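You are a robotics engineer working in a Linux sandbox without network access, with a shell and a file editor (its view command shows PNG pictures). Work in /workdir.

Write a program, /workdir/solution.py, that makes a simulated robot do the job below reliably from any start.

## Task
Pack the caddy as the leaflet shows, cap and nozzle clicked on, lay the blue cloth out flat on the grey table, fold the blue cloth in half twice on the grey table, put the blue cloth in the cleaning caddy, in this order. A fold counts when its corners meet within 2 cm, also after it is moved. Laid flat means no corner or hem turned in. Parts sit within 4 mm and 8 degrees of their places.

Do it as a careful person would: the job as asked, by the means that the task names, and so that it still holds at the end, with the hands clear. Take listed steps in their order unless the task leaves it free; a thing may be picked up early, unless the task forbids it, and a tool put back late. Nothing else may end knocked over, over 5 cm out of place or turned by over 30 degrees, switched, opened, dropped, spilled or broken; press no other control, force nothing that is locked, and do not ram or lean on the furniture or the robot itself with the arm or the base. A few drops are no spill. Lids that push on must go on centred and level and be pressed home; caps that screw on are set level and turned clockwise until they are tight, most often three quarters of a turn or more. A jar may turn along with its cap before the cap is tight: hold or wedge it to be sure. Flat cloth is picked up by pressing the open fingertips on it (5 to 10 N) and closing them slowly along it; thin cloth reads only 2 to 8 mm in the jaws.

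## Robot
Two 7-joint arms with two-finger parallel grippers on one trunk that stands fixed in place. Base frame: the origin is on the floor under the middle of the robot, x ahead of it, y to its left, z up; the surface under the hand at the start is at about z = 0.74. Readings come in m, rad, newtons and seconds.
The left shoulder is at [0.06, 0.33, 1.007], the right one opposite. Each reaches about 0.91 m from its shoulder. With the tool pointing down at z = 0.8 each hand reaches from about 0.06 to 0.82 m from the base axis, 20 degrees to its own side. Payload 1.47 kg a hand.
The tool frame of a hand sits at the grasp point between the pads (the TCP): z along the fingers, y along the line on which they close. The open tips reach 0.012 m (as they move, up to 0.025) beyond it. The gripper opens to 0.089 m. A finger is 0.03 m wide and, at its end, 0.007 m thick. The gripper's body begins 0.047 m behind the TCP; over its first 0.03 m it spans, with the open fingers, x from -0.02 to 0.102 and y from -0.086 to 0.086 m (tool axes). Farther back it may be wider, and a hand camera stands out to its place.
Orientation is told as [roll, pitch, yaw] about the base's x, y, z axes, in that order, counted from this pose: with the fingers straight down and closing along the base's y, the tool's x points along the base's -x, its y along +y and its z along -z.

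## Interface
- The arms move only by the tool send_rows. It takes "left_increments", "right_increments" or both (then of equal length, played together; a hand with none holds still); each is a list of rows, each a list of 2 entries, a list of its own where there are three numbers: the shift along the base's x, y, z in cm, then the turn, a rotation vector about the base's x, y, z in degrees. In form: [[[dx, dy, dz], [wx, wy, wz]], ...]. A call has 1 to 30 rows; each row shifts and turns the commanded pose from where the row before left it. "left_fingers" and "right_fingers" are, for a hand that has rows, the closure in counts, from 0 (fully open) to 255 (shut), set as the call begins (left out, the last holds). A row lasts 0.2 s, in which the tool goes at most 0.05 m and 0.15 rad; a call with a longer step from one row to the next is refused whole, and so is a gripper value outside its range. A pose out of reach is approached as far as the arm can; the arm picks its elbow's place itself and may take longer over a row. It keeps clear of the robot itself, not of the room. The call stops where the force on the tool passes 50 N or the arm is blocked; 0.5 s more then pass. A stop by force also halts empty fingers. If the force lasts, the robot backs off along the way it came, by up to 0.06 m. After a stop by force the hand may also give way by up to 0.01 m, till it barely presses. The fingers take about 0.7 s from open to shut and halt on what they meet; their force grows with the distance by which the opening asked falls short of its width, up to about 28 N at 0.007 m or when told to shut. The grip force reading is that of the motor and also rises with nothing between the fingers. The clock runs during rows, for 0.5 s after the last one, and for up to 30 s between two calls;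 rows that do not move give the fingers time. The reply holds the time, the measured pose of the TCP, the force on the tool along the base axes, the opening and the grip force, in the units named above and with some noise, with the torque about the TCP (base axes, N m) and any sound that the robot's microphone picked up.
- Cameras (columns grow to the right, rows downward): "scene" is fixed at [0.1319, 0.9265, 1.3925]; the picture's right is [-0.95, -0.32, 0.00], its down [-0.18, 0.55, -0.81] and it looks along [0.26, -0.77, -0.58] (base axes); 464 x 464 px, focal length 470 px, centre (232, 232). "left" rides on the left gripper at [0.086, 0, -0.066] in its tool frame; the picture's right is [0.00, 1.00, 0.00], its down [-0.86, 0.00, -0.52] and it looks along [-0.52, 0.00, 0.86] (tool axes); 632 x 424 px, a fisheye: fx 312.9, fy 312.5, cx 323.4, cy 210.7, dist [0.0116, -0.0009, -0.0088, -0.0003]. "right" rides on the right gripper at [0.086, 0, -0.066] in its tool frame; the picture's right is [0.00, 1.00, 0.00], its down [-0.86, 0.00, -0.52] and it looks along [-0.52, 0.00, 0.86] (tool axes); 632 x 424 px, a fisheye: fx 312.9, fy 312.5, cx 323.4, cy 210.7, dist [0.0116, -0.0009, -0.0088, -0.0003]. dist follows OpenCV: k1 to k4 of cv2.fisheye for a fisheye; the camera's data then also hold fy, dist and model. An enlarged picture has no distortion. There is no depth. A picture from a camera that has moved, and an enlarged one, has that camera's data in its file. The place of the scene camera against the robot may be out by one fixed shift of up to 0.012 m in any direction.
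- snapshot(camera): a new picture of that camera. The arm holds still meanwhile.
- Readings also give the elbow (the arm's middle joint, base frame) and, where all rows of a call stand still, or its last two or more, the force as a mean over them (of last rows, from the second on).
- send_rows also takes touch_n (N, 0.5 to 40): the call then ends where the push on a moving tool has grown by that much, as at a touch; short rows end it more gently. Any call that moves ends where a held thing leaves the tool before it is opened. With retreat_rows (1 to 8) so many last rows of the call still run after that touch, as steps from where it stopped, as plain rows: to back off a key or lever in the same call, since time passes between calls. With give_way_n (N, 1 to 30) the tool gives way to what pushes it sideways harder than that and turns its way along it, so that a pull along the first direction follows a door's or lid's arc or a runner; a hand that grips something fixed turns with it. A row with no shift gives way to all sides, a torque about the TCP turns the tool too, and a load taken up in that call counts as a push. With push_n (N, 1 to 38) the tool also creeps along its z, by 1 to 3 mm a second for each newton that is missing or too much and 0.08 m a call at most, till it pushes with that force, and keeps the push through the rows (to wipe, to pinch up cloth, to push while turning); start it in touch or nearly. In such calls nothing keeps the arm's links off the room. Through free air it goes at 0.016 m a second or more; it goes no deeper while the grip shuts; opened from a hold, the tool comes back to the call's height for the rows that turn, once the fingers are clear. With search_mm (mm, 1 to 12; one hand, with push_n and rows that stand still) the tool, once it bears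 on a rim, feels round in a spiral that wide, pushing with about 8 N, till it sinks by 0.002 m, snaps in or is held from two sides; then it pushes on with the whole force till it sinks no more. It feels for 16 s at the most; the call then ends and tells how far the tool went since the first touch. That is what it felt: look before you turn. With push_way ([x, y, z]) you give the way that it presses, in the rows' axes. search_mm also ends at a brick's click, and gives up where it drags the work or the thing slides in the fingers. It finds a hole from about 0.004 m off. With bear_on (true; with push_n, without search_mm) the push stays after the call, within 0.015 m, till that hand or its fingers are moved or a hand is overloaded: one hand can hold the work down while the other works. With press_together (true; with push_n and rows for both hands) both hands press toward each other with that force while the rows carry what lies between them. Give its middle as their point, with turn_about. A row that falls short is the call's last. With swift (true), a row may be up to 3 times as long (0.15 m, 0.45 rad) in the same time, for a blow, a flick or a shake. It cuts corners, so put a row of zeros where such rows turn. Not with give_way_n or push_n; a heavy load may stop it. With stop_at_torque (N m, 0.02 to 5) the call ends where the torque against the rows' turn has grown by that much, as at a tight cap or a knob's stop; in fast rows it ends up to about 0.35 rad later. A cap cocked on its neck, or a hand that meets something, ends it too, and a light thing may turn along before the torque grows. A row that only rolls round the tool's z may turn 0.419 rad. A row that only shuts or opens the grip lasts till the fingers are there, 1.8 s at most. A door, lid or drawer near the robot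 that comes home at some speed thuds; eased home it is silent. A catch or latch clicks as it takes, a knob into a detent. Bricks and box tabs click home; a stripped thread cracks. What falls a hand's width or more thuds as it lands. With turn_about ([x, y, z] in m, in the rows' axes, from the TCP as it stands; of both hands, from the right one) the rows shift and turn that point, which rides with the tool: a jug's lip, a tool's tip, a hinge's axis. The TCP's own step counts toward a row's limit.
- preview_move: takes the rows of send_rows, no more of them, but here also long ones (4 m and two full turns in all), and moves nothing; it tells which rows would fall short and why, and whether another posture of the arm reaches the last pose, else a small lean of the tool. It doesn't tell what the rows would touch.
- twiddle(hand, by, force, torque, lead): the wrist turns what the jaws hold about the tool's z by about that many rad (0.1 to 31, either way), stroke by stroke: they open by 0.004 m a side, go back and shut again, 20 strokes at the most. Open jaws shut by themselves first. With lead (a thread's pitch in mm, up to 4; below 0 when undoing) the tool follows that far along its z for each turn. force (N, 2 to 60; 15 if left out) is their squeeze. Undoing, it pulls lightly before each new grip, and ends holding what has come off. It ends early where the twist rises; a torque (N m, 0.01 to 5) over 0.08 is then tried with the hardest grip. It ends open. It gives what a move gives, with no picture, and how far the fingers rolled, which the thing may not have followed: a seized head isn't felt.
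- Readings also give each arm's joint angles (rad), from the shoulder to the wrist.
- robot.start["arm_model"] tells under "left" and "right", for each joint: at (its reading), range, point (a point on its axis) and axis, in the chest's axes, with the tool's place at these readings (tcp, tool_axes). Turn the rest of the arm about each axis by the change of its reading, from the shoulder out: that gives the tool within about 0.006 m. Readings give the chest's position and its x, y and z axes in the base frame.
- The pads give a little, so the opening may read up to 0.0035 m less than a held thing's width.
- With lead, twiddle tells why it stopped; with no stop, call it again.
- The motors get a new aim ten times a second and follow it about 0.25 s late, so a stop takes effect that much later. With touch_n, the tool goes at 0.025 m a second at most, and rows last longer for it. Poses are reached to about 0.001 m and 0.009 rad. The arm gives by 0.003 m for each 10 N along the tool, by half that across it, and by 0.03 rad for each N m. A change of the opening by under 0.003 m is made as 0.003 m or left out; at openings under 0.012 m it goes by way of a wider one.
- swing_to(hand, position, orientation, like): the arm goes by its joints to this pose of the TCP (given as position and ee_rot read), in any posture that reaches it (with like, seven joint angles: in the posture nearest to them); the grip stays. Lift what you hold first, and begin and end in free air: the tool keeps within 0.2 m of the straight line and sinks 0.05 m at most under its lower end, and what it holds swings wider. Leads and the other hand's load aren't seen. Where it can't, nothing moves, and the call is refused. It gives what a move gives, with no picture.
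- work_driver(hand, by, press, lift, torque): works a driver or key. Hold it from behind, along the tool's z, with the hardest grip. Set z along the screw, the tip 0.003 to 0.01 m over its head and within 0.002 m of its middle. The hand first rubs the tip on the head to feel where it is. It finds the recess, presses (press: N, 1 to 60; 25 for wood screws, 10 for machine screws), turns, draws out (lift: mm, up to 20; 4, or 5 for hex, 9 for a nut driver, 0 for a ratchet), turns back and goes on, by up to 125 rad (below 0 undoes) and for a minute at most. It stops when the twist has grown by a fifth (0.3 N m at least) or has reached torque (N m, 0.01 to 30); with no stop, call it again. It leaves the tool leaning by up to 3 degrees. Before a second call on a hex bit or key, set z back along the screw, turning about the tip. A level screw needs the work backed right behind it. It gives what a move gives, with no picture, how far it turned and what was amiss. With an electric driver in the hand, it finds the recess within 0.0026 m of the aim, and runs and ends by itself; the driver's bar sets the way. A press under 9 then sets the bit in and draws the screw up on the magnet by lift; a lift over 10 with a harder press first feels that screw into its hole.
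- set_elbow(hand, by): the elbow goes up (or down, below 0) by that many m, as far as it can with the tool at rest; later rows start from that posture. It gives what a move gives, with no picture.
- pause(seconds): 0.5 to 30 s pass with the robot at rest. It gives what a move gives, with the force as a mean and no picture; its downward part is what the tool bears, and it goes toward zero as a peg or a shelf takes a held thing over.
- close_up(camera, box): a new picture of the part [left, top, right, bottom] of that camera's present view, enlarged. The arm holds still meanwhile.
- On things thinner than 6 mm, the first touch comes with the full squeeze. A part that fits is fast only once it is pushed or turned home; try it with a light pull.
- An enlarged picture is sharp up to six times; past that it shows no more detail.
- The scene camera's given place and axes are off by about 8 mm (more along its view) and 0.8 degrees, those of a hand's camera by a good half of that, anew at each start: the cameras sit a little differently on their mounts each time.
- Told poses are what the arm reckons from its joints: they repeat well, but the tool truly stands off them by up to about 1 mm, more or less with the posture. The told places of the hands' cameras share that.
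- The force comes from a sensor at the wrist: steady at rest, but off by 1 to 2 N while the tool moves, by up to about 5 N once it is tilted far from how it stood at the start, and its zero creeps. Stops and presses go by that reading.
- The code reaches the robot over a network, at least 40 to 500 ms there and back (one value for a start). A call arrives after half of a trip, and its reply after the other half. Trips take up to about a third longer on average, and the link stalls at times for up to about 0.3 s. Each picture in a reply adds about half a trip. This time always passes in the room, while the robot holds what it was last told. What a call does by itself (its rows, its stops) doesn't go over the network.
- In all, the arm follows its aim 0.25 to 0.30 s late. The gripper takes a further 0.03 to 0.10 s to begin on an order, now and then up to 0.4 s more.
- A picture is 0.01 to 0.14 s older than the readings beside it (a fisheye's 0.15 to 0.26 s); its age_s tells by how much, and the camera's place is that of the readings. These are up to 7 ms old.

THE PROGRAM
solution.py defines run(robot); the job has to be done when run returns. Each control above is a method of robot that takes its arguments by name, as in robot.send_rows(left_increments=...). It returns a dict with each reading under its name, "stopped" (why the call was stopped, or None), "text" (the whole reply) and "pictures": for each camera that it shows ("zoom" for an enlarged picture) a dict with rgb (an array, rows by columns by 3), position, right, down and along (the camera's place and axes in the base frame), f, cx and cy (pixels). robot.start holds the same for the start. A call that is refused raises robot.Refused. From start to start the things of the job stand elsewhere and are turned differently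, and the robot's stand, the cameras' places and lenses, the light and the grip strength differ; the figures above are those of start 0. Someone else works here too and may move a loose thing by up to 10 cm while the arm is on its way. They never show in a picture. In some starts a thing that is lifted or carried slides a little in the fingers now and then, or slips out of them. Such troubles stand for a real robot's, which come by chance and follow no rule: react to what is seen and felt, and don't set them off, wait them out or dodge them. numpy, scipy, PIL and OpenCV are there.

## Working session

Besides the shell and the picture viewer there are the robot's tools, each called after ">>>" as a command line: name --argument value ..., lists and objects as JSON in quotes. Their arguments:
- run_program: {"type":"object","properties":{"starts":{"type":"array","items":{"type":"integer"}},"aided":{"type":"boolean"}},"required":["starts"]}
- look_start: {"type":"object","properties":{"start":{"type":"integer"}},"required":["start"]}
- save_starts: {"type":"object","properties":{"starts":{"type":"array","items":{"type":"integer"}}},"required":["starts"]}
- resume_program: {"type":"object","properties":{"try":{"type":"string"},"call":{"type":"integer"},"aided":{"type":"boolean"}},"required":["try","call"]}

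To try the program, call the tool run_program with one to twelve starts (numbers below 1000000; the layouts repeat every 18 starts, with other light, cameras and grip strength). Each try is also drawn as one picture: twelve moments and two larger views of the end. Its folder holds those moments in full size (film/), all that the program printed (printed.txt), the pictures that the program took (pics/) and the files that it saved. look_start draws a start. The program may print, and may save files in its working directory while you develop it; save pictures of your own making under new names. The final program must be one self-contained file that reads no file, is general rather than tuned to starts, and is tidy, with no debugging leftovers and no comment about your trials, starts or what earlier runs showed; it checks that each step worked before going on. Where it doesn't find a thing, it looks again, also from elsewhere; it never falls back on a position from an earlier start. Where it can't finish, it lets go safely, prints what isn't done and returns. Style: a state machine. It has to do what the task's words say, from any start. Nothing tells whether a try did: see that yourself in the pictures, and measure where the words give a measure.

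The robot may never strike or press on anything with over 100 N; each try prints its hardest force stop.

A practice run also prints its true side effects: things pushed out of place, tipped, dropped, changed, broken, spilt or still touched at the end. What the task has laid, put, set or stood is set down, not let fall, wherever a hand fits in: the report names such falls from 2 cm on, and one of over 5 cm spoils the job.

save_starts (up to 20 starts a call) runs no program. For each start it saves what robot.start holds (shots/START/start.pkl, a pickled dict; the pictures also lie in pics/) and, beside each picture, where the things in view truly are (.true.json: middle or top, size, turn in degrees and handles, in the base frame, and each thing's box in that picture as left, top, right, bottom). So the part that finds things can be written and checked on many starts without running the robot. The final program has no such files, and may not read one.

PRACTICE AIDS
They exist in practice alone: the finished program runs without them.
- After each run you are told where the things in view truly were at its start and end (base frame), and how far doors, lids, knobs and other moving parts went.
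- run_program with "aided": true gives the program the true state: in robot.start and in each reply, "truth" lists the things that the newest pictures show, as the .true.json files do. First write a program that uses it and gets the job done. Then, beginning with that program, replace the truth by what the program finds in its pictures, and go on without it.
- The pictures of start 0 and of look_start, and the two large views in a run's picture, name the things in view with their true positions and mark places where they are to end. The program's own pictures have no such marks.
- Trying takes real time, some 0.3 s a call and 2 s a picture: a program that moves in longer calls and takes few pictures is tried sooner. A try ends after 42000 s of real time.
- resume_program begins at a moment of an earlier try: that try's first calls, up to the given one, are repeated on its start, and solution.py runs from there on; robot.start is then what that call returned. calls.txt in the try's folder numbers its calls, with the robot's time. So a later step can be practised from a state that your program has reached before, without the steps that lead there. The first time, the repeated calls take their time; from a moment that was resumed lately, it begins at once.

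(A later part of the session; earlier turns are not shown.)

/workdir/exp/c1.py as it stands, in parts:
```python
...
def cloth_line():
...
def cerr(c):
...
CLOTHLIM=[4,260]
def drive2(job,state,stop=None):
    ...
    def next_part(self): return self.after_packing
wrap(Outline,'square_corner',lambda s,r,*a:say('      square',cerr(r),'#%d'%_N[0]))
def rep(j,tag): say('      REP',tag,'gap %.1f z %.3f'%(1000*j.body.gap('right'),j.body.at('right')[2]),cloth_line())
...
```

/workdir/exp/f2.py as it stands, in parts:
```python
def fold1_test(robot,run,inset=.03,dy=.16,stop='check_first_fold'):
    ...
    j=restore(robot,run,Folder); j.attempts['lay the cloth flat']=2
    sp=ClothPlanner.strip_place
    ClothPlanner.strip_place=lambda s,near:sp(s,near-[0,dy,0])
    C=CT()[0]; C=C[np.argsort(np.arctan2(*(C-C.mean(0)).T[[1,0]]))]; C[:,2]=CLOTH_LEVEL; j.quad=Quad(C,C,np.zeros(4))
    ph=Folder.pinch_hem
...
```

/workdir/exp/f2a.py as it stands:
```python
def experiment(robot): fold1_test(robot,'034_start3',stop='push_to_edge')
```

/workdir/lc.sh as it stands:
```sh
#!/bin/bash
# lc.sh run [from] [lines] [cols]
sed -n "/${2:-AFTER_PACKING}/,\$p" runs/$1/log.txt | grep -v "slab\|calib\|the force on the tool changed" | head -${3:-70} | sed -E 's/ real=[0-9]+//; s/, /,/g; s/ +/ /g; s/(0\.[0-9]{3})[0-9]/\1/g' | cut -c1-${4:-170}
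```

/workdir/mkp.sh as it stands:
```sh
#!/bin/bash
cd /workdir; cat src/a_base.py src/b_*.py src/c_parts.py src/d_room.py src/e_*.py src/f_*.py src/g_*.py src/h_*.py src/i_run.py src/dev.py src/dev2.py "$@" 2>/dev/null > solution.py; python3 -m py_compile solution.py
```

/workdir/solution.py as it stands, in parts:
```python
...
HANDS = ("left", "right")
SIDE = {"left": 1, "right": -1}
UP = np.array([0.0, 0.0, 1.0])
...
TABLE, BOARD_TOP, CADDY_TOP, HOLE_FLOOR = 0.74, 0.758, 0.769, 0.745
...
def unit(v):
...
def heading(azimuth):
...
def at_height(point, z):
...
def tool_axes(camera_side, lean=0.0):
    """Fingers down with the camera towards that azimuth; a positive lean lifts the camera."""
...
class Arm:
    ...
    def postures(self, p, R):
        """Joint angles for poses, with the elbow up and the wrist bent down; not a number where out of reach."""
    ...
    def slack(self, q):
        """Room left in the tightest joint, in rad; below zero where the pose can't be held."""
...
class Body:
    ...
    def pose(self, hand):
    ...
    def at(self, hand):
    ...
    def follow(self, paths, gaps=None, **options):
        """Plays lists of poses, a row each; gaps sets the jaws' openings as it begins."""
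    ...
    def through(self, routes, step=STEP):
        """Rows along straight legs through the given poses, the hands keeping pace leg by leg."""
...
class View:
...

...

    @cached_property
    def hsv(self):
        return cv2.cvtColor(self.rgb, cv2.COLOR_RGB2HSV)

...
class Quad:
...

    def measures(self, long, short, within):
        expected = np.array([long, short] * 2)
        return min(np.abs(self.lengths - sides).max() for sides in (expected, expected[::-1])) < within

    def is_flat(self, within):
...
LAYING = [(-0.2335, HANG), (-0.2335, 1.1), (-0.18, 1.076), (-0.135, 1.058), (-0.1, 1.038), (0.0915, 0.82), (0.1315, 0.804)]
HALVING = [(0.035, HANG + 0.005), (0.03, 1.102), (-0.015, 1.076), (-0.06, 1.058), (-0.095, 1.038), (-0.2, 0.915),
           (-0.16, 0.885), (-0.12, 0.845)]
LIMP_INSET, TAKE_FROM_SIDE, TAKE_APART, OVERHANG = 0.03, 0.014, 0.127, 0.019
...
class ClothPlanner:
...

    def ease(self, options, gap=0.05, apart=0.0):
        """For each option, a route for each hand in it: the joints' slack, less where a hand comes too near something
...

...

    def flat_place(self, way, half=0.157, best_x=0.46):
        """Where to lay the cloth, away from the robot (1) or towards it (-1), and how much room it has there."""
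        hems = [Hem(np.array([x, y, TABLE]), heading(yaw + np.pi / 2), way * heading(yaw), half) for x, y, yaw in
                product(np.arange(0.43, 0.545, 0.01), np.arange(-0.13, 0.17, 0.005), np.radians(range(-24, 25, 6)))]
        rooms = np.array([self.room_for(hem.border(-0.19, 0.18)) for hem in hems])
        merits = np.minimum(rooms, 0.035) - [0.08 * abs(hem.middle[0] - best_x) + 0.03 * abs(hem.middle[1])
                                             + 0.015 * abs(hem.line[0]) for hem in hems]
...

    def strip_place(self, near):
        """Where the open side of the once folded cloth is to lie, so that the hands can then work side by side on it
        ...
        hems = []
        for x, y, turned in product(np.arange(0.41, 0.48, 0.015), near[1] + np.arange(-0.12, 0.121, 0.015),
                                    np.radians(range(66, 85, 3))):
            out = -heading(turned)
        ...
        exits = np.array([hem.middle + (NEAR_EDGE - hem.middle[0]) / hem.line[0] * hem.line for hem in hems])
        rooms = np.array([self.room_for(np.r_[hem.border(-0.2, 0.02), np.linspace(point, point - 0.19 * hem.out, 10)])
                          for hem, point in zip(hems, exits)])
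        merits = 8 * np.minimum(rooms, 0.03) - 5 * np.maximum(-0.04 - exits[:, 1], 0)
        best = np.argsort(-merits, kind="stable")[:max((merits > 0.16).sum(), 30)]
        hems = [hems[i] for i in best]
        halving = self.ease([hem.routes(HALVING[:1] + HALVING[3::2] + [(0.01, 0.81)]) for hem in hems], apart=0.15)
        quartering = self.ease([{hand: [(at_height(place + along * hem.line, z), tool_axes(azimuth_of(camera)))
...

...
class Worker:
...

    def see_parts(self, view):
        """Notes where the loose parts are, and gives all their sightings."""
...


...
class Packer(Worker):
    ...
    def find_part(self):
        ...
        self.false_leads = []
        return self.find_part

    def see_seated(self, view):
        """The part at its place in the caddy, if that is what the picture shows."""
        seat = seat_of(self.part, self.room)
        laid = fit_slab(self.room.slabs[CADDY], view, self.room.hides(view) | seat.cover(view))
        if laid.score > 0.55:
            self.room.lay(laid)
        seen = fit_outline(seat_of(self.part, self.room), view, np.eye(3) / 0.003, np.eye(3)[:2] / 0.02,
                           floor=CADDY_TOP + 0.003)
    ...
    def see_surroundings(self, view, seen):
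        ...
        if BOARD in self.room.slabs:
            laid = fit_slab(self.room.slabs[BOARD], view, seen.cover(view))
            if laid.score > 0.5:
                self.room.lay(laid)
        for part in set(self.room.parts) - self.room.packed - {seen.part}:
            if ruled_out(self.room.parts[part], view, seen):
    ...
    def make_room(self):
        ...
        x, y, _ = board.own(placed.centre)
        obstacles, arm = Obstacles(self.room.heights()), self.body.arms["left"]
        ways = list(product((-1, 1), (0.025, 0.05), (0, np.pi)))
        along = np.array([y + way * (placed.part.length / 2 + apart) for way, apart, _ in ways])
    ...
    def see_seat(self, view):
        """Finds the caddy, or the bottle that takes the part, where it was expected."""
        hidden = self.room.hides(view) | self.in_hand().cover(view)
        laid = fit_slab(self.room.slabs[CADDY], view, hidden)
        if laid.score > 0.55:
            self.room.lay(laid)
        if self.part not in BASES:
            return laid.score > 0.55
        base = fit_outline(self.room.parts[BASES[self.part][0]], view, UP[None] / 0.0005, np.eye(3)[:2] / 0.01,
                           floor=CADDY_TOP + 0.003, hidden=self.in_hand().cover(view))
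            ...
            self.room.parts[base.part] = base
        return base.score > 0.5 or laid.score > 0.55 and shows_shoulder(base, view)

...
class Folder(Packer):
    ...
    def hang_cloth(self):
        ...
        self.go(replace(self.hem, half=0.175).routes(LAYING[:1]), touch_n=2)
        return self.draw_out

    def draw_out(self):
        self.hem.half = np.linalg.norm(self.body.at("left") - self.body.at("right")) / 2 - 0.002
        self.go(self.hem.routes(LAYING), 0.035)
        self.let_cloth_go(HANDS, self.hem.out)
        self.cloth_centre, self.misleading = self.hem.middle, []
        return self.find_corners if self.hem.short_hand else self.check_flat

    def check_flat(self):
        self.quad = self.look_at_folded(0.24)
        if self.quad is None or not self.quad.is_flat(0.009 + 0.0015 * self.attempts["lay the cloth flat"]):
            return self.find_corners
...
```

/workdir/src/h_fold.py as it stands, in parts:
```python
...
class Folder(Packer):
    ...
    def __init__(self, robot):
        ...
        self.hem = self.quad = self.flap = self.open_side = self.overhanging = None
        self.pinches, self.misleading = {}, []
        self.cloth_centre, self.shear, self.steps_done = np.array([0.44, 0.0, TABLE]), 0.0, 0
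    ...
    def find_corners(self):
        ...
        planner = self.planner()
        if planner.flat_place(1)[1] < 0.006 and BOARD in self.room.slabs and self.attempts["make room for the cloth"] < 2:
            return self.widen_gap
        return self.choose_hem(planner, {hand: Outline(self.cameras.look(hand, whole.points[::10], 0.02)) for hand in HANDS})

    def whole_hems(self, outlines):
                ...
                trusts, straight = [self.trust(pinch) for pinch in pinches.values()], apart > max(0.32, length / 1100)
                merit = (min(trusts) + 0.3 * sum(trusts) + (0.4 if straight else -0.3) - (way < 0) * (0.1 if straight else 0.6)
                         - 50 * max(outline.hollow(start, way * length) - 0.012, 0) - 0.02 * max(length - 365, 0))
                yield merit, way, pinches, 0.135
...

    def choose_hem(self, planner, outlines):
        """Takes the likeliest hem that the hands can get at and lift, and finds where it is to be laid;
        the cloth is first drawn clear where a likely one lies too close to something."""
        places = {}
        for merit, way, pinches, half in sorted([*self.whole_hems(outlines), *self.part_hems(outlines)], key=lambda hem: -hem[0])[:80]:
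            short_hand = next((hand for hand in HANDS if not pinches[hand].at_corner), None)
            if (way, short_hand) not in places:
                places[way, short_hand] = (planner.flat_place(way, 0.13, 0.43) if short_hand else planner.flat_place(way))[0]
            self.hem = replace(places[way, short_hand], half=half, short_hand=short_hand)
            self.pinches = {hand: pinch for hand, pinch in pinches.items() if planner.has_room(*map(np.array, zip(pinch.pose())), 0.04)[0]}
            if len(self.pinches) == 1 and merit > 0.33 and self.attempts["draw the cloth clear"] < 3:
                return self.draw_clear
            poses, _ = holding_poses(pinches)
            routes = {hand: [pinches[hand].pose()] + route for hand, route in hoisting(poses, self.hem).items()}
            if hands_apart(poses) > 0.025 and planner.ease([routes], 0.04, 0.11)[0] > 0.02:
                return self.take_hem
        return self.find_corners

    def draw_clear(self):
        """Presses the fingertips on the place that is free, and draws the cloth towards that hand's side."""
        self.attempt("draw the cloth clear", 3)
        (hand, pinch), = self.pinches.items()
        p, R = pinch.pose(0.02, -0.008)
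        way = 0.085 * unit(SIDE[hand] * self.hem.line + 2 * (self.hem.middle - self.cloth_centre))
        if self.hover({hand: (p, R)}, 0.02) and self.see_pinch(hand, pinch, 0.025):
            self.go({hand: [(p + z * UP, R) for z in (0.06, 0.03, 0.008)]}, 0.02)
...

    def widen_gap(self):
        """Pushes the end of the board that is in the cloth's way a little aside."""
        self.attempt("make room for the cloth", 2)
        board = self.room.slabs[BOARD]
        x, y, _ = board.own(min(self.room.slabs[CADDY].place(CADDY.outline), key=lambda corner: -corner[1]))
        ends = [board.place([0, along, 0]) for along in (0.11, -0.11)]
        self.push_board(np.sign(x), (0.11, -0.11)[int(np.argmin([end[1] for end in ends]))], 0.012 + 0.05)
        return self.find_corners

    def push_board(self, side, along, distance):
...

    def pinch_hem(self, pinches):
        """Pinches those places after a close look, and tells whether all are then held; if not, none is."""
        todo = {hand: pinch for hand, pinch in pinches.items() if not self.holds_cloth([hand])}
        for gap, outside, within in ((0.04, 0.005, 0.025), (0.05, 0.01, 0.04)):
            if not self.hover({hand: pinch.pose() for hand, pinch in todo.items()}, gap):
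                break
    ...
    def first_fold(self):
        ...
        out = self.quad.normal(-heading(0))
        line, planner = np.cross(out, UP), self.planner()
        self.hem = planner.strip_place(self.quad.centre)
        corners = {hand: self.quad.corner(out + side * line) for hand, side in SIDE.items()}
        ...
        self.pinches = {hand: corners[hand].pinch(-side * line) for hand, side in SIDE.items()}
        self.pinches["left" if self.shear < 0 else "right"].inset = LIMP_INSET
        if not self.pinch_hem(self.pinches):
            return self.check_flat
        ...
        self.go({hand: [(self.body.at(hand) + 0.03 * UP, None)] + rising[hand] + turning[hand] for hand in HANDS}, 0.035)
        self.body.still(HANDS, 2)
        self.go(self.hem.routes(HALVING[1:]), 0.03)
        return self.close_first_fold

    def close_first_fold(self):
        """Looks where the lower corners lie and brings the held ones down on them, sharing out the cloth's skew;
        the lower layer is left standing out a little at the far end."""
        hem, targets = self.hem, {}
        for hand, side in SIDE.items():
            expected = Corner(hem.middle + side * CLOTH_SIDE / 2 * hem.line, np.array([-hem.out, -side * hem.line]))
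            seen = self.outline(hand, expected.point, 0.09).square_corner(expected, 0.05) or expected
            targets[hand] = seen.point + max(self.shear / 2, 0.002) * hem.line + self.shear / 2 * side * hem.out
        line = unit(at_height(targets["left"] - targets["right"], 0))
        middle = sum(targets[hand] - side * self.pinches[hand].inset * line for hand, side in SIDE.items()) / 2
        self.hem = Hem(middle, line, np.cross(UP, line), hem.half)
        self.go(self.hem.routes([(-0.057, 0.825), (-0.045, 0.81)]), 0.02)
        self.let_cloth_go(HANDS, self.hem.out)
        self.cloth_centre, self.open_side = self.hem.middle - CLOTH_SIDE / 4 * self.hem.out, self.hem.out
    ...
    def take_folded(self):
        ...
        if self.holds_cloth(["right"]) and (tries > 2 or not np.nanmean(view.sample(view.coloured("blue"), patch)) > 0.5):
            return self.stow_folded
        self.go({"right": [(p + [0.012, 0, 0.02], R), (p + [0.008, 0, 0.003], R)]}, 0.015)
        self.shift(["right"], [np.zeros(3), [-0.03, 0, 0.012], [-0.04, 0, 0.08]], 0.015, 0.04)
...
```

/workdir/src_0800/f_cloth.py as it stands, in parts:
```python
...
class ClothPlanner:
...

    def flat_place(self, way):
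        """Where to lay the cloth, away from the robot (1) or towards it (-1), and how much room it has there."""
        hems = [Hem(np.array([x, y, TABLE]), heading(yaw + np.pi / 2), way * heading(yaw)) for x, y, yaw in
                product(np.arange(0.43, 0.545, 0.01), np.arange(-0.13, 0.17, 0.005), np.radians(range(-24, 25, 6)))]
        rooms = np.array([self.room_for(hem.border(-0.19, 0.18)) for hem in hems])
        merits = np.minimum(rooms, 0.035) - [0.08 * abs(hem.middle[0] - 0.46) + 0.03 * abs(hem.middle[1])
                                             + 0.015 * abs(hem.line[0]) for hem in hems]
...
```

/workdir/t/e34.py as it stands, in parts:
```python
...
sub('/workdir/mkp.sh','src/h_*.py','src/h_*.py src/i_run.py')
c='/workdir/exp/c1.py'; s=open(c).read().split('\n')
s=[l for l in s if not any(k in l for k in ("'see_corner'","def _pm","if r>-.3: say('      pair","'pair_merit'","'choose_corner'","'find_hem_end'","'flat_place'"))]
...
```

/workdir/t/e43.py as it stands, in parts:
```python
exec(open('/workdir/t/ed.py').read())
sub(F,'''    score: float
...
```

```bash
cd /workdir; cat > t/e44.py <<'EOF'
exec(open('/workdir/t/ed.py').read())
# --- slabs
sub(G,'''    def see_parts(self, view):''','''    def confirm_slab(self, slab, view, hidden):
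        """Tells whether a view shows the caddy or the board about where it was, and notes its exact place."""
        laid = fit_slab(self.room.slabs[slab], view, self.room.hides(view) | hidden)
        if laid.score > 0.55:
            self.room.lay(laid)
        return laid.score > 0.55

    def push_board(self, side, costs, distance):
        """Pushes against one of the board's long sides with the shut fingers of the left hand, at the best of those
        places along it."""
        board, arm, ways = self.room.slabs[BOARD], self.body.arms["left"], list(product(costs, (1, -1)))
        p = np.array([at_height(board.place([side * 0.056, along, 0]), TABLE + 0.032) for along, _ in ways])
        R = np.array([tool_axes(board.yaw + flip * np.pi / 2) for _, flip in ways])
        clear = Obstacles(self.room.heights()).clearance(p, R, np.concatenate(hand_shape(0, 0)), 0.0025) > 0
        best = np.argmax(np.minimum(arm.slack(arm.postures(p, R)), 0.3) + clear - [costs[along] for along, _ in ways])
        p, R, push = p[best], R[best], -side * heading(board.yaw)
        self.park("right")
        if not self.travel({"left": (p + 0.035 * UP, R)}, gaps={"left": 0}):
            return
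        if not self.body.move("left", p, R, step=0.005, touch_n=4)["stopped"]:
            self.body.move("left", p + distance * push, R, step=0.005, touch_n=15)
        self.body.follow(self.body.through({"left": [(p, R), (p + 0.06 * UP, R)]}))

    def see_parts(self, view):''')
sub(G,'''        seat = seat_of(self.part, self.room)
        laid = fit_slab(self.room.slabs[CADDY], view, self.room.hides(view) | seat.cover(view))
        if laid.score > 0.55:
            self.room.lay(laid)
''','''        self.confirm_slab(CADDY, view, seat_of(self.part, self.room).cover(view))
''')
sub(G,'''            laid = fit_slab(self.room.slabs[BOARD], view, seen.cover(view))
            if laid.score > 0.5:
                self.room.lay(laid)
''','''            self.confirm_slab(BOARD, view, seen.cover(view))
''')
sub(G,'''        hidden = self.room.hides(view) | self.in_hand().cover(view)
        laid = fit_slab(self.room.slabs[CADDY], view, hidden)
        if laid.score > 0.55:
            self.room.lay(laid)
        if self.part not in BASES:
            return laid.score > 0.55
''','''        in_place = self.confirm_slab(CADDY, view, self.in_hand().cover(view))
        if self.part not in BASES:
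            return in_place
''')
sub(G,"return base.score > 0.5 or laid.score > 0.55 and shows_shoulder(base, view)","return base.score > 0.5 or in_place and shows_shoulder(base, view)")
s=open(G).read(); a=s.index('        obstacles, arm = Obstacles(self.room.heights()), self.body.arms["left"]\n        ways'); b=s.index('        return self.find_part\n\n    def is_seated')
open(G,'w').write(s[:a]+'''        places = [y + way * (placed.part.length / 2 + apart) for way, apart in product((-1, 1), (0.025, 0.05))]
        self.push_board(np.sign(x), {along: abs(along - y) + 5 * along ** 2 for along in places}, 0.026)
'''+s[b:])
func(H,'push_board','')
func(H,'widen_gap','''
    def widen_gap(self):
        """Pushes the end of the board that is in the cloth's way a little aside."""
        self.attempt("make room for the cloth", 1)
        board = self.room.slabs[BOARD]
        side = np.sign(board.own(self.room.slabs[CADDY].centre)[0])
        self.push_board(side, {along: 5 * board.place([0, along, 0])[1] for along in (-0.11, -0.08, 0.08, 0.11)}, 0.055)
        return self.find_corners
''')
sub(H,'''and self.attempts["make room for the cloth"] < 2:''','''and not self.attempts["make room for the cloth"]:''')
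func(H,'choose_hem','''
    def choose_hem(self, planner, outlines):
        """Takes the likeliest hem that the hands can get at and lift, and finds where it is to be laid;
        the cloth is first drawn clear where the only good ones lie too close to something."""
        places, crowded = {}, None
        hems = sorted([*self.whole_hems(outlines), *self.part_hems(outlines)], key=lambda hem: -hem[0])
        for merit, way, pinches, half in hems[:80]:
            if crowded and merit < 0.9:
                break
            short_hand = next((hand for hand in HANDS if not pinches[hand].at_corner), None)
            if (way, short_hand) not in places:
                places[way, short_hand], _ = planner.flat_place(way, 0.13, 0.43) if short_hand else planner.flat_place(way)
            self.hem, self.pinches = replace(places[way, short_hand], half=half, short_hand=short_hand), pinches
            poses, _ = holding_poses(pinches)
            routes = {hand: [pinches[hand].pose()] + route for hand, route in hoisting(poses, self.hem).items()}
            if hands_apart(poses) > 0.025 and planner.ease([routes], 0.04, 0.11)[0] > 0.02:
                return self.take_hem
            free = {hand: pinch for hand, pinch in pinches.items() if planner.free_run(*pinch.pose(), np.zeros((1, 3)))}
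            if len(free) == 1 and merit > 0.33 and not crowded and self.attempts["draw the cloth clear"] < 3:
                crowded = self.hem, free
        if crowded is None:
            return self.find_corners
        self.hem, self.pinches = crowded
        return self.draw_clear
''')
sub(H,'''        way = 0.085 * unit(SIDE[hand] * self.hem.line + 2 * (self.hem.middle - self.cloth_centre))
''','''        shifts = np.linspace(0, 0.085, 18)[:, None] * unit(SIDE[hand] * self.hem.line + 2 * (self.hem.middle - self.cloth_centre))
        way = shifts[max(self.planner().free_run(p, R, shifts) - 1, 0)]
''')
sub(F,'''    def ease(self, options''','''    def free_run(self, p, R, shifts):
        """How many of those shifts, from the first on, a hand that is open to pinch can make."""
        return int(np.r_[self.has_room(p + shifts, np.array([R] * len(shifts)), 0.04), False].argmin())

    def ease(self, options''')
# --- first fold
sub(F,'''HALVING = [(0.035, HANG + 0.005), (0.03, 1.102), (-0.015, 1.076), (-0.06, 1.058), (-0.095, 1.038), (-0.2, 0.915),
           (-0.16, 0.885), (-0.12, 0.845)]''','''HALVING = [(0.065, HANG + 0.005), (0.062, 1.096), (0.035, 1.078), (-0.04, 1.066), (-0.075, 1.052), (-0.11, 1.03),
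           (-0.2, 0.915), (-0.16, 0.885), (-0.12, 0.845)]''')
sub(F,"def strip_place(self, near):","def strip_place(self):")
sub(F,"near[1] + np.arange(-0.12, 0.121, 0.015),\n                                    np.radians(range(66, 85, 3))):","np.arange(-0.09, 0.15, 0.015), np.radians(range(66, 85, 3))):")
sub(F,"hem.border(-0.2, 0.02)","hem.border(-0.2, 0.05)")
sub(F,"max((merits > 0.16).sum(), 30)","max((merits > 0.12).sum(), 30)")
sub(F,"hem.routes(HALVING[:1] + HALVING[3::2] + [(0.01, 0.81)])","hem.routes(HALVING[:1] + HALVING[4::2] + [(0.01, 0.81)])")
sub(F,'''    @cached_property
    def quad(self):''','''    def distance_to(self, point):
        return np.linalg.norm(self.points - point, axis=1).min()

    @cached_property
    def quad(self):''')
sub(H,"planner.strip_place(self.quad.centre)","self.planner().strip_place()")
sub(H,"line, planner = np.cross(out, UP), self.planner()","line = np.cross(out, UP)")
sub(H,'''        self.body.still(HANDS, 2)
        self.go(self.hem.routes(HALVING[1:]), 0.03)
        return self.close_first_fold
''','''        return self.lay_half

    def lay_half(self):
        """Drags the lower hem over the table till its corners trail, lays half of the cloth down and looks where they
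        lie; it is lifted again if one of them is turned in."""
        hem, tries = self.hem, self.attempt("lay half of the cloth down", 15)
        self.body.still(HANDS, 2)
        self.go(hem.routes(HALVING[1:]), 0.03)
        if not self.holds_cloth(HANDS):
            return self.put_cloth_down
        self.lower_corners, whole = {}, True
        for hand, side in SIDE.items():
            expected = Corner(hem.middle + side * CLOTH_SIDE / 2 * hem.line, np.array([-hem.out, -side * hem.line]))
            outline = self.outline(hand, expected.point, 0.09)
            seen = outline.square_corner(expected, 0.05)
            self.lower_corners[hand] = (seen or expected).point
            whole &= seen is not None and outline.distance_to(seen.point) < 0.013
        if whole or tries % 3 == 0:
            return self.close_first_fold
        self.go(hem.routes([(-0.1, 0.95), (0.0, 1.1), HALVING[0]]), 0.035)
        return self.lay_half

    def put_cloth_down(self):
        """Lets a cloth that one hand has lost down on the table, to be laid out anew."""
        self.go({hand: [(at_height(self.body.at(hand), 0.815), None)] for hand in HANDS}, 0.03)
        self.let_cloth_go(HANDS, self.hem.out)
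        self.cloth_centre = self.hem.middle
        return self.find_corners
''')
func(H,'close_first_fold','''
    def close_first_fold(self):
        """Brings the held corners down on the lower ones, sharing out the cloth's skew; the lower layer is left
        standing out a little at the far end."""
        targets = [self.lower_corners[hand] + self.shear / 2 * side * self.hem.out
                   + (max(self.shear / 2, 0.002) - side * self.pinches[hand].inset) * self.hem.line for hand, side in SIDE.items()]
        line = unit(at_height(targets[0] - targets[1], 0))
        self.hem = Hem(np.mean(targets, axis=0), line, np.cross(UP, line), self.hem.half)
        self.go(self.hem.routes([(-0.057, 0.825), (-0.045, 0.81)]), 0.02)
        self.let_cloth_go(HANDS, self.hem.out)
        self.cloth_centre, self.open_side = self.hem.middle - CLOTH_SIDE / 4 * self.hem.out, self.hem.out
        return self.check_first_fold
''')
sub(H,"self.pinches, self.misleading = {}, []","self.pinches, self.lower_corners, self.misleading = {}, {}, []")
sub(F,'''        return min(np.abs(self.lengths - sides).max() for sides in (expected, expected[::-1])) < within
''','''        off = min(np.abs(self.lengths - sides).max() for sides in (expected, expected[::-1]))
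        return off < within and self.dents.max() < 0.6 * within
''')
sub(F,'''    def measures(self, long, short, within):
''','''    def measures(self, long, short, within):
        """Whether the sides are straight and of those lengths."""
''')
# --- stowing
sub(H,"            return self.stow_folded\n        self.go({\"right\": [(p + [0.012","            return self.hoist_folded\n        self.go({\"right\": [(p + [0.012")
func(H,'stow_folded','''
    def hoist_folded(self):
        """Lifts the cloth till it hangs by that corner."""
        p, R = self.body.pose("right")
        self.travel({"left": overhead(*LOOKOUTS[0])})
        hanging = p + [0.085, 0, 0.23]
        self.go({"right": [(p + [0.035, 0, 0.06], R), (hanging, tool_axes(-np.pi / 2)),
                           (at_height(hanging, STOWING[0][1]), None)]}, 0.03)
        return self.stow_folded

    def stow_folded(self):
        """Carries the cloth to the caddy, looks whether that is still in its place, and draws the cloth into its tray."""
        self.attempt("find the caddy's tray", 6)
        (route, way), before = self.planner().stowing(), self.room.slabs[CADDY].place(CADDY.outline)
        self.body.follow({"right": self.body.rows_along("right", self.body.way_round("right", *route[0]), 0.035)})
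        self.body.still(["right"], 2)
        if not self.holds_cloth(["right"]):
            return self.find_corners
        view = self.cameras.look("right")
        self.confirm_slab(CADDY, view, view.coloured("blue")) or self.see_slab(CADDY, view)
        if np.abs(self.room.slabs[CADDY].place(CADDY.outline) - before).max() > 0.012:
            return self.stow_folded
        self.go({"right": route}, 0.025)
        if not self.body.is_at("right", *route[-1], 0.015):
            raise GiveUp("the hand doesn't get down into the caddy's tray")
        self.shift(["right"], [0.012 * way + 0.004 * UP, 0.03 * way + 0.03 * UP, 0.03 * way + 0.08 * UP], 0.015, 0.035)
        return self.check_stowed
''')
s=open(H).read().replace('\n\n\n    def pinch_hem','\n\n    def pinch_hem').replace('\n\n\n\n    def pinch_hem','\n\n    def pinch_hem'); open(H,'w').write(s)
sub('/workdir/exp/c1.py',"wrap(Outline,'square_corner',lambda s,r,*a:say('      square',cerr(r),'#%d'%_N[0]))","wrap(Outline,'square_corner',lambda s,r,*a:say('      square',cerr(r),'blunt %d'%(1000*s.distance_to(r.point)) if r else '',cloth_line()[14:],'#%d'%_N[0]))\nwrap(Worker,'confirm_slab',lambda s,r,sl,*a:hasattr(s,'t0') and say('      confirm',r,'%.2f'%s.room.slabs[sl].score,s.room.slabs[sl].centre,(truth('cleaning caddy') or {}).get('centre')))")
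sub('/workdir/exp/f2.py','''    sp=ClothPlanner.strip_place
    ClothPlanner.strip_place=lambda s,near:sp(s,near-[0,dy,0])
''','')
EOF
python t/e44.py && grep -n -B3 "def pinch_hem" src/h_fold.py; ./mkp.sh exp/c1.py exp/rs.py exp/f2.py exp/f2a.py; python -m pyflakes solution.py 2>&1 | head
```

```text
172-        return self.find_corners
173-
174-
175:    def pinch_hem(self, pinches):
python3.13: No module named pyflakes
```

```bash
cd /workdir; python - <<'EOF'
s=open('src/h_fold.py').read().replace('self.find_corners\n\n\n    def pinch_hem','self.find_corners\n\n    def pinch_hem'); open('src/h_fold.py','w').write(s)
EOF
./mkp.sh exp/c1.py exp/rs.py exp/f2.py exp/f2a.py
```

```text
(no output)
```

>>> resume_program --try "034_start3" --call 48 --aided true

```text
start 3: the program ran to its end; ended at 171 s after 38 calls; force stops 0; side effects: none; picture: runs/044_start3/film.png
truly, at the start (base frame, m): cleaning caddy middle [0.467, -0.447, 0.755], turned 127.0 degrees; screen spray middle [0.473, 0.212, 0.811], turned 85.0 degrees; keyboard brush middle [0.42, 0.249, 0.802], turned -102.0 degrees; air blower middle [0.56, 0.236, 0.805], turned -67.0 degrees; spray cap middle [0.302, 0.248, 0.773], turned 34.0 degrees; blower nozzle middle [0.343, 0.19, 0.746], turned -178.0 degrees; blue cloth middle [0.359, -0.024, 0.76], its own corners [[0.404, 0.068, 0.741], [0.307, 0.009, 0.741], [0.276, -0.135, 0.741], [0.471, -0.032, 0.741]], 25% lying open; grey table top [0.595, -0.085, 0.74], turned 90.0 degrees; cleaning caddy top [0.496, -0.425, 0.745], turned 127.0 degrees; parts board middle [0.42, 0.249, 0.753], turned -102.0 degrees
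truly, at the end (base frame, m): cleaning caddy middle [0.467, -0.447, 0.755], turned 127.0 degrees; screen spray middle [0.473, 0.212, 0.811], turned 85.0 degrees; keyboard brush middle [0.42, 0.249, 0.802], turned -102.0 degrees; air blower middle [0.56, 0.236, 0.805], turned -67.0 degrees; spray cap middle [0.302, 0.248, 0.773], turned 34.0 degrees; blower nozzle middle [0.342, 0.19, 0.746], turned -177.0 degrees; blue cloth middle [0.385, 0.037, 0.745], its own corners [[0.282, -0.023, 0.754], [0.297, -0.024, 0.747], [0.277, -0.026, 0.741], [0.283, -0.016, 0.75]], 26% lying open; grey table top [0.595, -0.085, 0.74], turned 90.0 degrees; cleaning caddy top [0.496, -0.425, 0.745], turned 127.0 degrees; parts board middle [0.42, 0.249, 0.753], turned -102.0 degrees
0 packed 4 done t=168 open 0.26 top 31 SPREAD xy 20 3d 20 [[-3, -1, 13], [12, -2, 
open 0.26 top 31 SPREAD xy 20 3d 20 [[-3, -1, 13], [12, -2, 6], [-8, -4, 0], [-2, 6, 9]] at [285 -22 741]
```

```bash
cd /workdir; ./lc.sh 044_start3 FIRST_FOLD 40 | grep -v "holds \[('.',88"; python t/hg.py 044_start3
```

```text
#2 t=106 FIRST_FOLD gaps 88.4 88.4 apart 415 open 1.00 top 12 C [[300,-242,1],[650,-197,1],[615,151,1],[270,105,12]]
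 strip [0.469 0.029 0.74 ] turn 75
 pinch left C3[-2 6] s-0.45 #4
 pinch right C0[-1 1] s0.31 #5
 holds [('l',12.3,0.766)]
 holds [('r',2.9,0.766)]
 REP pinched shear -10.5 gap 2.9 z 0.766 open 0.94 top 25 C [[317,-229,1],[635,-197,1],[601,152,1],[276,98,17]]
#10 t=123 LAY_HALF gaps 11.6 2.9 apart 299 open 0.13 top 372 C [[581,-162,356],[592,-123,54],[259,-106,29],[266,-77,372]]
 holds [('l',11.6,0.845),('r',2.9,0.845)]
 square C2[-1 -1] s0.75 blunt 0 96 C [[634,19,80],[620,-78,10],[281,-22,5],[318,99,97]] #13
 square C1[ 0 -6] s0.53 blunt 1 96 C [[634,19,80],[620,-78,10],[281,-22,5],[318,99,97]] #14
#14 t=128 CLOSE_FIRST_FOLD gaps 11.6 2.9 apart 299 open 0.54 top 96 C [[634,19,80],[620,-78,10],[281,-22,5],[318,99,97]]
#16 t=132 CHECK_FIRST_FOLD gaps 49.7 50.4 apart 298 open 0.50 top 16 MISS 7 19 [3 6 3] [ -9 -12 -12]
 quad len [178 341 174 365] dents [ 1 12 2 4] tips [ 6 2 17 7] ['--','C2[4 1]','C0[-1 -8]','--'] #19
#19 t=138 SECOND_FOLD gaps 88.8 88.8 apart 482 open 0.50 top 16 MISS 7 19 [3 6 3] [ -9 -12 -12]
 holds [('l',6.8,0.766),('r',5.2,0.767)]
#26 t=153 CLOSE_SECOND_FOLD gaps 6.8 5.2 apart 125 open 0.47 top 27 MISS 14 18 [ 4 13 5] [ -8 -11 -12]
 square C2[ 0 -1] s0.62 blunt 1 95 MISS 13 18 [ 4 12 5] [ -9 -11 -12] #28
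#31 t=162 CHECK_SECOND_FOLD gaps 29.6 30.0 apart 247 open 0.26 top 31 SPREAD xy 20 3d 20 [[-3,-1,13],[12,-2,6],[-8,-4,0],[-2,6,9]] at [285 -22 741]
 quad len [176 177 178 181] dents [1 1 0 0] tips [1 2 0 1] ['--','--','C2[2 1]','--'] #34
 quad len [176 176 178 181] dents [1 1 0 0] tips [2 2 1 1] ['--','--','C2[2 1]','--'] #37
044_start3 10 24 z 1.120 half 149 C1(-160,-39,54) C2(164,34,29)
044_start3 11 2 z 1.120 half 149 C1(-161,-29,52) C2(166,20,27)
```

```bash
cd /workdir; cat > t/e45.py <<'EOF'
exec(open('/workdir/t/ed.py').read())
sub(H,'''                merit = (min(trusts) + 0.3 * sum(trusts) + (0.4 if straight else -0.3) - (way < 0) * (0.1 if straight else 0.6)
''','''                wheeled = abs(unit(left.point - right.point)[0])
                merit = (min(trusts) + 0.3 * sum(trusts) + (0.6 - 0.6 * wheeled if straight else -0.3 - 0.6 * (way < 0))
''')
sub(H,'''        self.pinches["left" if self.shear < 0 else "right"].inset = LIMP_INSET
''','''        if self.shear < 0:
            self.pinches["left"].inset = LIMP_INSET
''')
EOF
python t/e45.py; cat > exp/full.py <<'EOF'
class Variant(Folder):
    def take_hem(self):
        if START%2 and self.hem.out[0]<0 and not self.hem.short_hand:
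            for p in self.pinches.values(): p.inset=.03
            say('      inset 30')
        return Folder.take_hem(self)
CLOTHLIM[:]=[5,340]
def experiment(robot):
    j=Variant(robot); drive2(j,j.look_round)
EOF
./mkp.sh exp/c1.py exp/full.py; cat t/h8.py | head -30; grep "choose" runs/034_start{0,2,3}/log.txt | cut -c1-250
```

```text
__name__='x'; exec(open('/workdir/t/free.py').read())
for f in ('g_pack','h_fold'): exec(open('/workdir/src/%s.py'%f).read())
class B: arms={h:Arm(pickle.load(open('/workdir/shots/0/start.pkl','rb')),h) for h in HANDS}
cases=[a.split(':') for a in sys.argv[1:]]; ims=[]
for run,n in cases:
    n=int(n); s=int(run.split('start')[1].split('_')[0]); V=views(run); room=room_of(s%18); P=ClothPlanner(B,room); j=Folder.__new__(Folder); j.misleading=[]
    ns=[n,n+1] if n+1 in V and V[n][0].hand=='left' else [n-1,n]
    O={V[k][0].hand:Outline(V[k][0]) for k in ns}; C=np.array(V[n][1]['blue cloth']['own_corners'])
    def nm(c): e=np.linalg.norm((C-c.point)[:,:2],axis=1); return ('C%d'%e.argmin() if e.min()<.02 else '--')+('' if c.at_corner else 'P')+' %.2f'%c.score
    t=time.time(); al=sorted([*j.whole_hems(O),*j.part_hems(O)],key=lambda h:-h[0]); j.attempts=Counter(); st=j.choose_hem(P,O).__name__; ok=st=="take_hem"; k=[i for i,a in enumerate(al) if ok and all(np.allclose(a[2][h].point,j.pinches[h].point) and np.allclose(a[2][h].along,j.pinches[h].along) for h in HANDS)]
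    print(run,'L%d'%(s%18),'%.1fs'%(time.time()-t),*([k[0],'%.2f'%al[k[0]][0],'way',al[k[0]][1],[nm(j.pinches[h]) for h in HANDS],"half %.3f apart %.0f"%(j.hem.half,1000*hands_apart(holding_poses(j.pinches)[0])),holding_poses(j.pinches)[1],j.hem.middle[:2].round(2)] if ok else [st,list(j.pinches)]),'| top %.2f'%al[0][0],al[0][1],[nm(al[0][2][h]) for h in HANDS])
    v=O['left'].view; im=plain(v,300); kk=300/max(v.size)
    for h in HANDS if ok else ():
        p,R=j.pinches[h].pose(); q=v.pixels(at_height(p,TABLE)+np.array([[-.015,-.02],[.015,-.02],[.015,.02],[-.015,.02]])@R[:,:2].T)*kk; cv2.polylines(im,[np.int32(q)],True,(0,255,255) if h=='left' else (0,0,255),1)
    ims.append(label(im,s))
tile(ims,6)
runs/034_start0/log.txt:      choose take_hem [('r', 'C2[ 2 -3] s0.53', ''), ('l', '-- s0.67', 'P')] out -6 [430 -50] #15 top 0.41/1 -- C2; 0.41/1 -- C2; 0.38/1 -- C2;
runs/034_start0/log.txt:      choose draw_clear [('r', 'C2[-1 -1] s0.92', '')] out -6 [440 -80] #35 top 1.41/1 C3 C2; 1.34/1 C2 C1; 1.23/-1 C3 C0;
runs/034_start0/log.txt:      choose take_hem [('l', 'C3[-1  1] s0.71', ''), ('r', 'C2[ 1 -1] s0.89', '')] out -6 [440 -80] #46 top 1.60/1 C3 C2; 1.59/1 C0 C3; 1.46/-1 C3 C0;
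runs/034_start2/log.txt:      choose take_hem [('r', 'C2[0 1] s0.73', ''), ('l', '-- s0.57', 'P')] out 0 [440  10] #15 top 0.44/1 -- C2; 0.41/1 -- C2; 0.39/1 -- C2;
runs/034_start2/log.txt:      choose take_hem [('l', 'C2[-1  4] s0.74', ''), ('r', 'C1[1 2] s0.71', '')] out 0 [460  30] #35 top 1.61/1 C0 C3; 1.54/1 C2 C1; 1.54/1 C3 C2;
runs/034_start3/log.txt:      choose take_hem [('r', 'C2[1 0] s0.83', ''), ('l', '-- s0.38', 'P')] out 0 [430 -15] #15 top 0.41/1 -- C2; 0.40/1 -- C2; 0.39/1 -- C2;
runs/034_start3/log.txt:      choose take_hem [('l', 'C2[0 0] s0.80', ''), ('r', 'C1[3 0] s0.57', '')] out 6 [460 -40] #35 top 1.39/1 C2 C1; 1.07/-1 C1 C2; 0.51/1 C2 --;
runs/034_start3/log.txt:      choose take_hem [('r', 'C0[-1  1] s0.13', ''), ('l', '-- s0.76', 'P')] out 0 [430 -15] #84 top 0.44/1 -- --; 0.43/1 -- --; 0.43/1 -- --;
runs/034_start3/log.txt:      choose take_hem [('r', '-- s0.63', ''), ('l', '-- s0.41', 'P')] out -180 [460 -15] #99 top 0.48/1 -- --; 0.48/1 -- --; 0.47/1 -- --;
runs/034_start3/log.txt:      choose take_hem [('r', 'C0[1 0] s0.50', ''), ('l', '-- s0.88', 'P')] out 0 [430 -15] #114 top 0.48/1 -- C0; 0.48/1 -- C0; 0.47/1 -- C0;
```

```bash
cd /workdir; for s in 0 2 3 4; do echo == $s; grep -E "FIND_CORNERS|HANG_CLOTH|DRAW_OUT" runs/034_start$s/log.txt | sed -E 's/ real=[0-9]+//; s/, /,/g; s/ +/ /g' | cut -c1-170 | head -7; done; ls runs/034_start2/ runs/034_start2/pics runs/034_start3/pics | head -40
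```

```text
== 0
#10 t=10 FIND_CORNERS gaps 88.7 88.7 apart 729 open 0.24 top 73 C [[474,104,1],[386,-2,1],[390,-120,1],[540,32,4]]
#26 t=43 HANG_CLOTH gaps 2.7 2.4 apart 160 open 0.26 top 70 C [[488,96,1],[381,8,1],[359,-92,26],[566,28,1]]
#28 t=50 DRAW_OUT gaps 2.4 2.4 apart 249 open 0.09 top 371 C [[253,141,30],[178,-135,37],[183,-168,354],[248,164,358]]
#30 t=56 FIND_CORNERS gaps 50.3 50.7 apart 244 open 0.93 top 31 C [[264,150,1],[249,-159,1],[595,-208,1],[592,140,2]]
#41 t=78 FIND_CORNERS gaps 88.4 20.4 apart 469 open 0.98 top 6 C [[310,131,1],[249,-203,1],[587,-292,1],[651,51,3]]
#52 t=99 HANG_CLOTH gaps 2.4 2.4 apart 311 open 0.93 top 17 C [[327,126,1],[269,-213,1],[574,-291,1],[641,52,0]]
#54 t=105 DRAW_OUT gaps 2.4 2.4 apart 319 open 0.05 top 369 C [[222,127,32],[193,-207,36],[189,-233,353],[232,108,340]]
== 2
#10 t=11 FIND_CORNERS gaps 88.8 88.8 apart 729 open 0.24 top 72 C [[472,76,1],[383,-19,1],[402,-145,1],[524,34,1]]
#26 t=45 HANG_CLOTH gaps 2.3 2.3 apart 176 open 0.26 top 69 C [[480,72,1],[381,-14,1],[366,-123,26],[550,17,4]]
#28 t=52 DRAW_OUT gaps 2.3 2.3 apart 271 open 0.08 top 372 C [[224,201,30],[187,-115,39],[207,-143,355],[233,186,356]]
#30 t=59 FIND_CORNERS gaps 49.7 49.7 apart 267 open 0.97 top 7 C [[260,217,1],[265,-130,1],[613,-143,1],[611,202,2]]
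#41 t=79 HANG_CLOTH gaps 2.3 2.3 apart 309 open 0.94 top 18 C [[267,203,1],[268,-113,1],[615,-130,1],[617,185,2]]
#43 t=85 DRAW_OUT gaps 2.3 2.8 apart 318 open 0.06 top 370 C [[221,-157,32],[227,-148,354],[226,209,352],[208,193,33]]
== 3
#10 t=11 FIND_CORNERS gaps 88.8 88.8 apart 730 open 0.25 top 67 C [[404,68,1],[307,9,1],[276,-135,1],[471,-32,1]]
#26 t=53 HANG_CLOTH gaps 2.3 3.2 apart 189 open 0.28 top 58 C [[413,58,1],[306,17,1],[244,-107,28],[497,-38,5]]
#28 t=60 DRAW_OUT gaps 2.3 3.2 apart 247 open 0.09 top 373 C [[234,176,36],[186,-128,36],[197,-153,356],[238,119,362]]
#30 t=67 FIND_CORNERS gaps 50.4 50.8 apart 243 open 0.87 top 35 C [[278,196,1],[256,-144,1],[606,-148,1],[578,161,1]]
#41 t=88 HANG_CLOTH gaps 2.3 2.3 apart 308 open 0.85 top 34 C [[275,185,1],[260,-128,3],[606,-134,1],[580,159,1]]
#43 t=94 DRAW_OUT gaps 2.3 2.9 apart 315 open 0.06 top 370 C [[240,-249,31],[246,-239,355],[209,112,352],[189,94,37]]
#79 t=170 FIND_CORNERS gaps 88.8 88.8 apart 435 open 0.28 top 29 SPREAD xy 34 3d 36 [[-17,10,11],[5,0,7],[-3,-6,0],[15,-4,2]] at [263 -46 741]
== 4
#10 t=12 FIND_CORNERS gaps 88.8 88.8 apart 729 open 0.26 top 73 C [[447,132,1],[374,61,1],[345,-113,1],[520,69,2]]
#17 t=38 FIND_CORNERS gaps 0.0 88.8 apart 1011 open 0.26 top 73 C [[447,132,1],[374,61,1],[345,-113,1],[520,69,2]]
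#24 t=62 FIND_CORNERS gaps 0.0 88.8 apart 1012 open 0.26 top 73 C [[447,132,1],[374,61,1],[345,-113,1],[520,69,2]]
#40 t=92 HANG_CLOTH gaps 2.3 2.7 apart 177 open 0.28 top 62 C [[446,128,1],[374,62,1],[313,-99,31],[543,56,2]]
#42 t=98 DRAW_OUT gaps 2.3 2.3 apart 217 open 0.11 top 373 C [[256,286,21],[153,38,39],[178,12,360],[269,214,321]]
#44 t=104 FIND_CORNERS gaps 50.0 49.6 apart 213 open 0.88 top 36 C [[309,332,1],[237,0,1],[573,-79,1],[606,204,1]]
#60 t=136 HANG_CLOTH gaps 2.3 2.7 apart 174 open 0.86 top 43 C [[352,306,1],[252,-25,1],[552,-112,29],[630,135,1]]
runs/034_start2/:
calls.pkl
calls.txt
film.png
log.txt
printed.txt
solution.py
views.pklls: cannot access 'runs/034_start2/pics': No such file or directory
ls: cannot access 'runs/034_start3/pics': No such file or directory
```

```bash
cd /workdir; ls runs/044_start3/pics | head -70 | tr '\n' ' '; ls runs/044_start3/film | head -20
```

```text
065_right.json 065_right.png 066_scene.json 066_scene.png 067_left.json 067_left.png 068_right.json 068_right.png 070_zoom.json 070_zoom.png 071_zoom.json 071_zoom.png 076_zoom.json 076_zoom.png 081_zoom.json 081_zoom.png 082_zoom.json 082_zoom.png 088_zoom.json 088_zoom.png 089_right.json 089_right.png 091_zoom.json 091_zoom.png 100_zoom.json 100_zoom.png 106_zoom.json 106_zoom.png 107_right.json 107_right.png 109_zoom.json 109_zoom.png 110_right.json 110_right.png 00_106s.png
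01_106s.png
02_114s.png
03_114s.png
04_123s.png
05_131s.png
06_138s.png
07_146s.png
08_157s.png
09_157s.png
10_168s.png
11_171s.png
```

```bash
cd /workdir; cat > t/e46.py <<'EOF'
exec(open('/workdir/t/ed.py').read())
sub(H,'''            if (way, short_hand) not in places:
                places[way, short_hand], _ = planner.flat_place(way, 0.13, 0.43) if short_hand else planner.flat_place(way)
            self.hem, self.pinches = replace(places[way, short_hand], half=half, short_hand=short_hand), pinches
''','''            if way not in places:
                places[way], _ = planner.flat_place(way)
            self.hem, self.pinches = replace(places[way], half=half, short_hand=short_hand), pinches
''')
func(H,'draw_out','''
    def draw_out(self):
        """Draws the hanging cloth out over the table; one that is held short of a corner goes that much less to that side."""
        half = np.linalg.norm(self.body.at("left") - self.body.at("right")) / 2 - 0.002
        aside = SIDE.get(self.hem.short_hand, 0) * (half - Hem.half) * self.hem.line
        self.go(replace(self.hem, middle=self.hem.middle + aside, half=half).routes(LAYING), 0.035)
        self.let_cloth_go(HANDS, self.hem.out)
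        self.cloth_centre, self.misleading = self.hem.middle, []
        return self.check_flat
''')
sub(F,"def flat_place(self, way, half=0.157, best_x=0.46):","def flat_place(self, way):")
sub(F,"way * heading(yaw), half) for x, y, yaw in","way * heading(yaw)) for x, y, yaw in")
sub(F,"hem.middle[0] - best_x","hem.middle[0] - 0.46")
EOF
python t/e46.py; ./mkp.sh exp/c1.py exp/full.py
cat > t/dry.py <<'EOF'
import ast,builtins,sys
src=open('/workdir/solution.py').read(); t=ast.parse(src)
defs=set(dir(builtins))
for n in ast.walk(t):
    if isinstance(n,(ast.FunctionDef,ast.ClassDef)): defs.add(n.name)
    elif isinstance(n,ast.Name) and isinstance(n.ctx,ast.Store): defs.add(n.id)
    elif isinstance(n,ast.arg): defs.add(n.arg)
    elif isinstance(n,ast.alias): defs.add((n.asname or n.name).split('.')[0])
    elif isinstance(n,ast.ExceptHandler) and n.name: defs.add(n.name)
print('undefined',{n.id for n in ast.walk(t) if isinstance(n,ast.Name) and n.id not in defs})
attrs={n.attr for n in ast.walk(t) if isinstance(n,ast.Attribute) and isinstance(n.ctx,ast.Store)}|defs
print('self attrs',{n.attr for n in ast.walk(t) if isinstance(n,ast.Attribute) and isinstance(n.value,ast.Name) and n.value.id=='self' and n.attr not in attrs})
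used={n.attr for n in ast.walk(t) if isinstance(n,ast.Attribute)}|{n.id for n in ast.walk(t) if isinstance(n,ast.Name) and isinstance(n.ctx,ast.Load)}
print('unused',[n.name for n in ast.walk(t) if isinstance(n,(ast.FunctionDef,ast.ClassDef)) and n.name not in used and not n.name.startswith('__')],[x.id for n in t.body if isinstance(n,ast.Assign) for g in n.targets for x in ast.walk(g) if isinstance(x,ast.Name) and x.id not in used])
EOF
python t/dry.py; ls runs | grep -v "^034\|^04" | tr '\n' ' ' | cut -c1-300; for r in runs/0{24,25,30}_*; do [ -d $r/pics ] && echo $r; done | head
```

```text
undefined set()
self attrs set()
unused ['run', 'show', 'zoom', 'layout', 'run', 'drive', 'ClothOnly', 'rep'] []
003_start0 005_start0 006_start1 006_start10 006_start16 006_start7 007_start0 007_start10 007_start11 007_start12 007_start15 007_start16 007_start17 007_start2 007_start3 007_start6 007_start7 007_start9 008_start0 008_start10 008_start11 008_start12 008_start15 008_start16 008_start17 008_start2 
```

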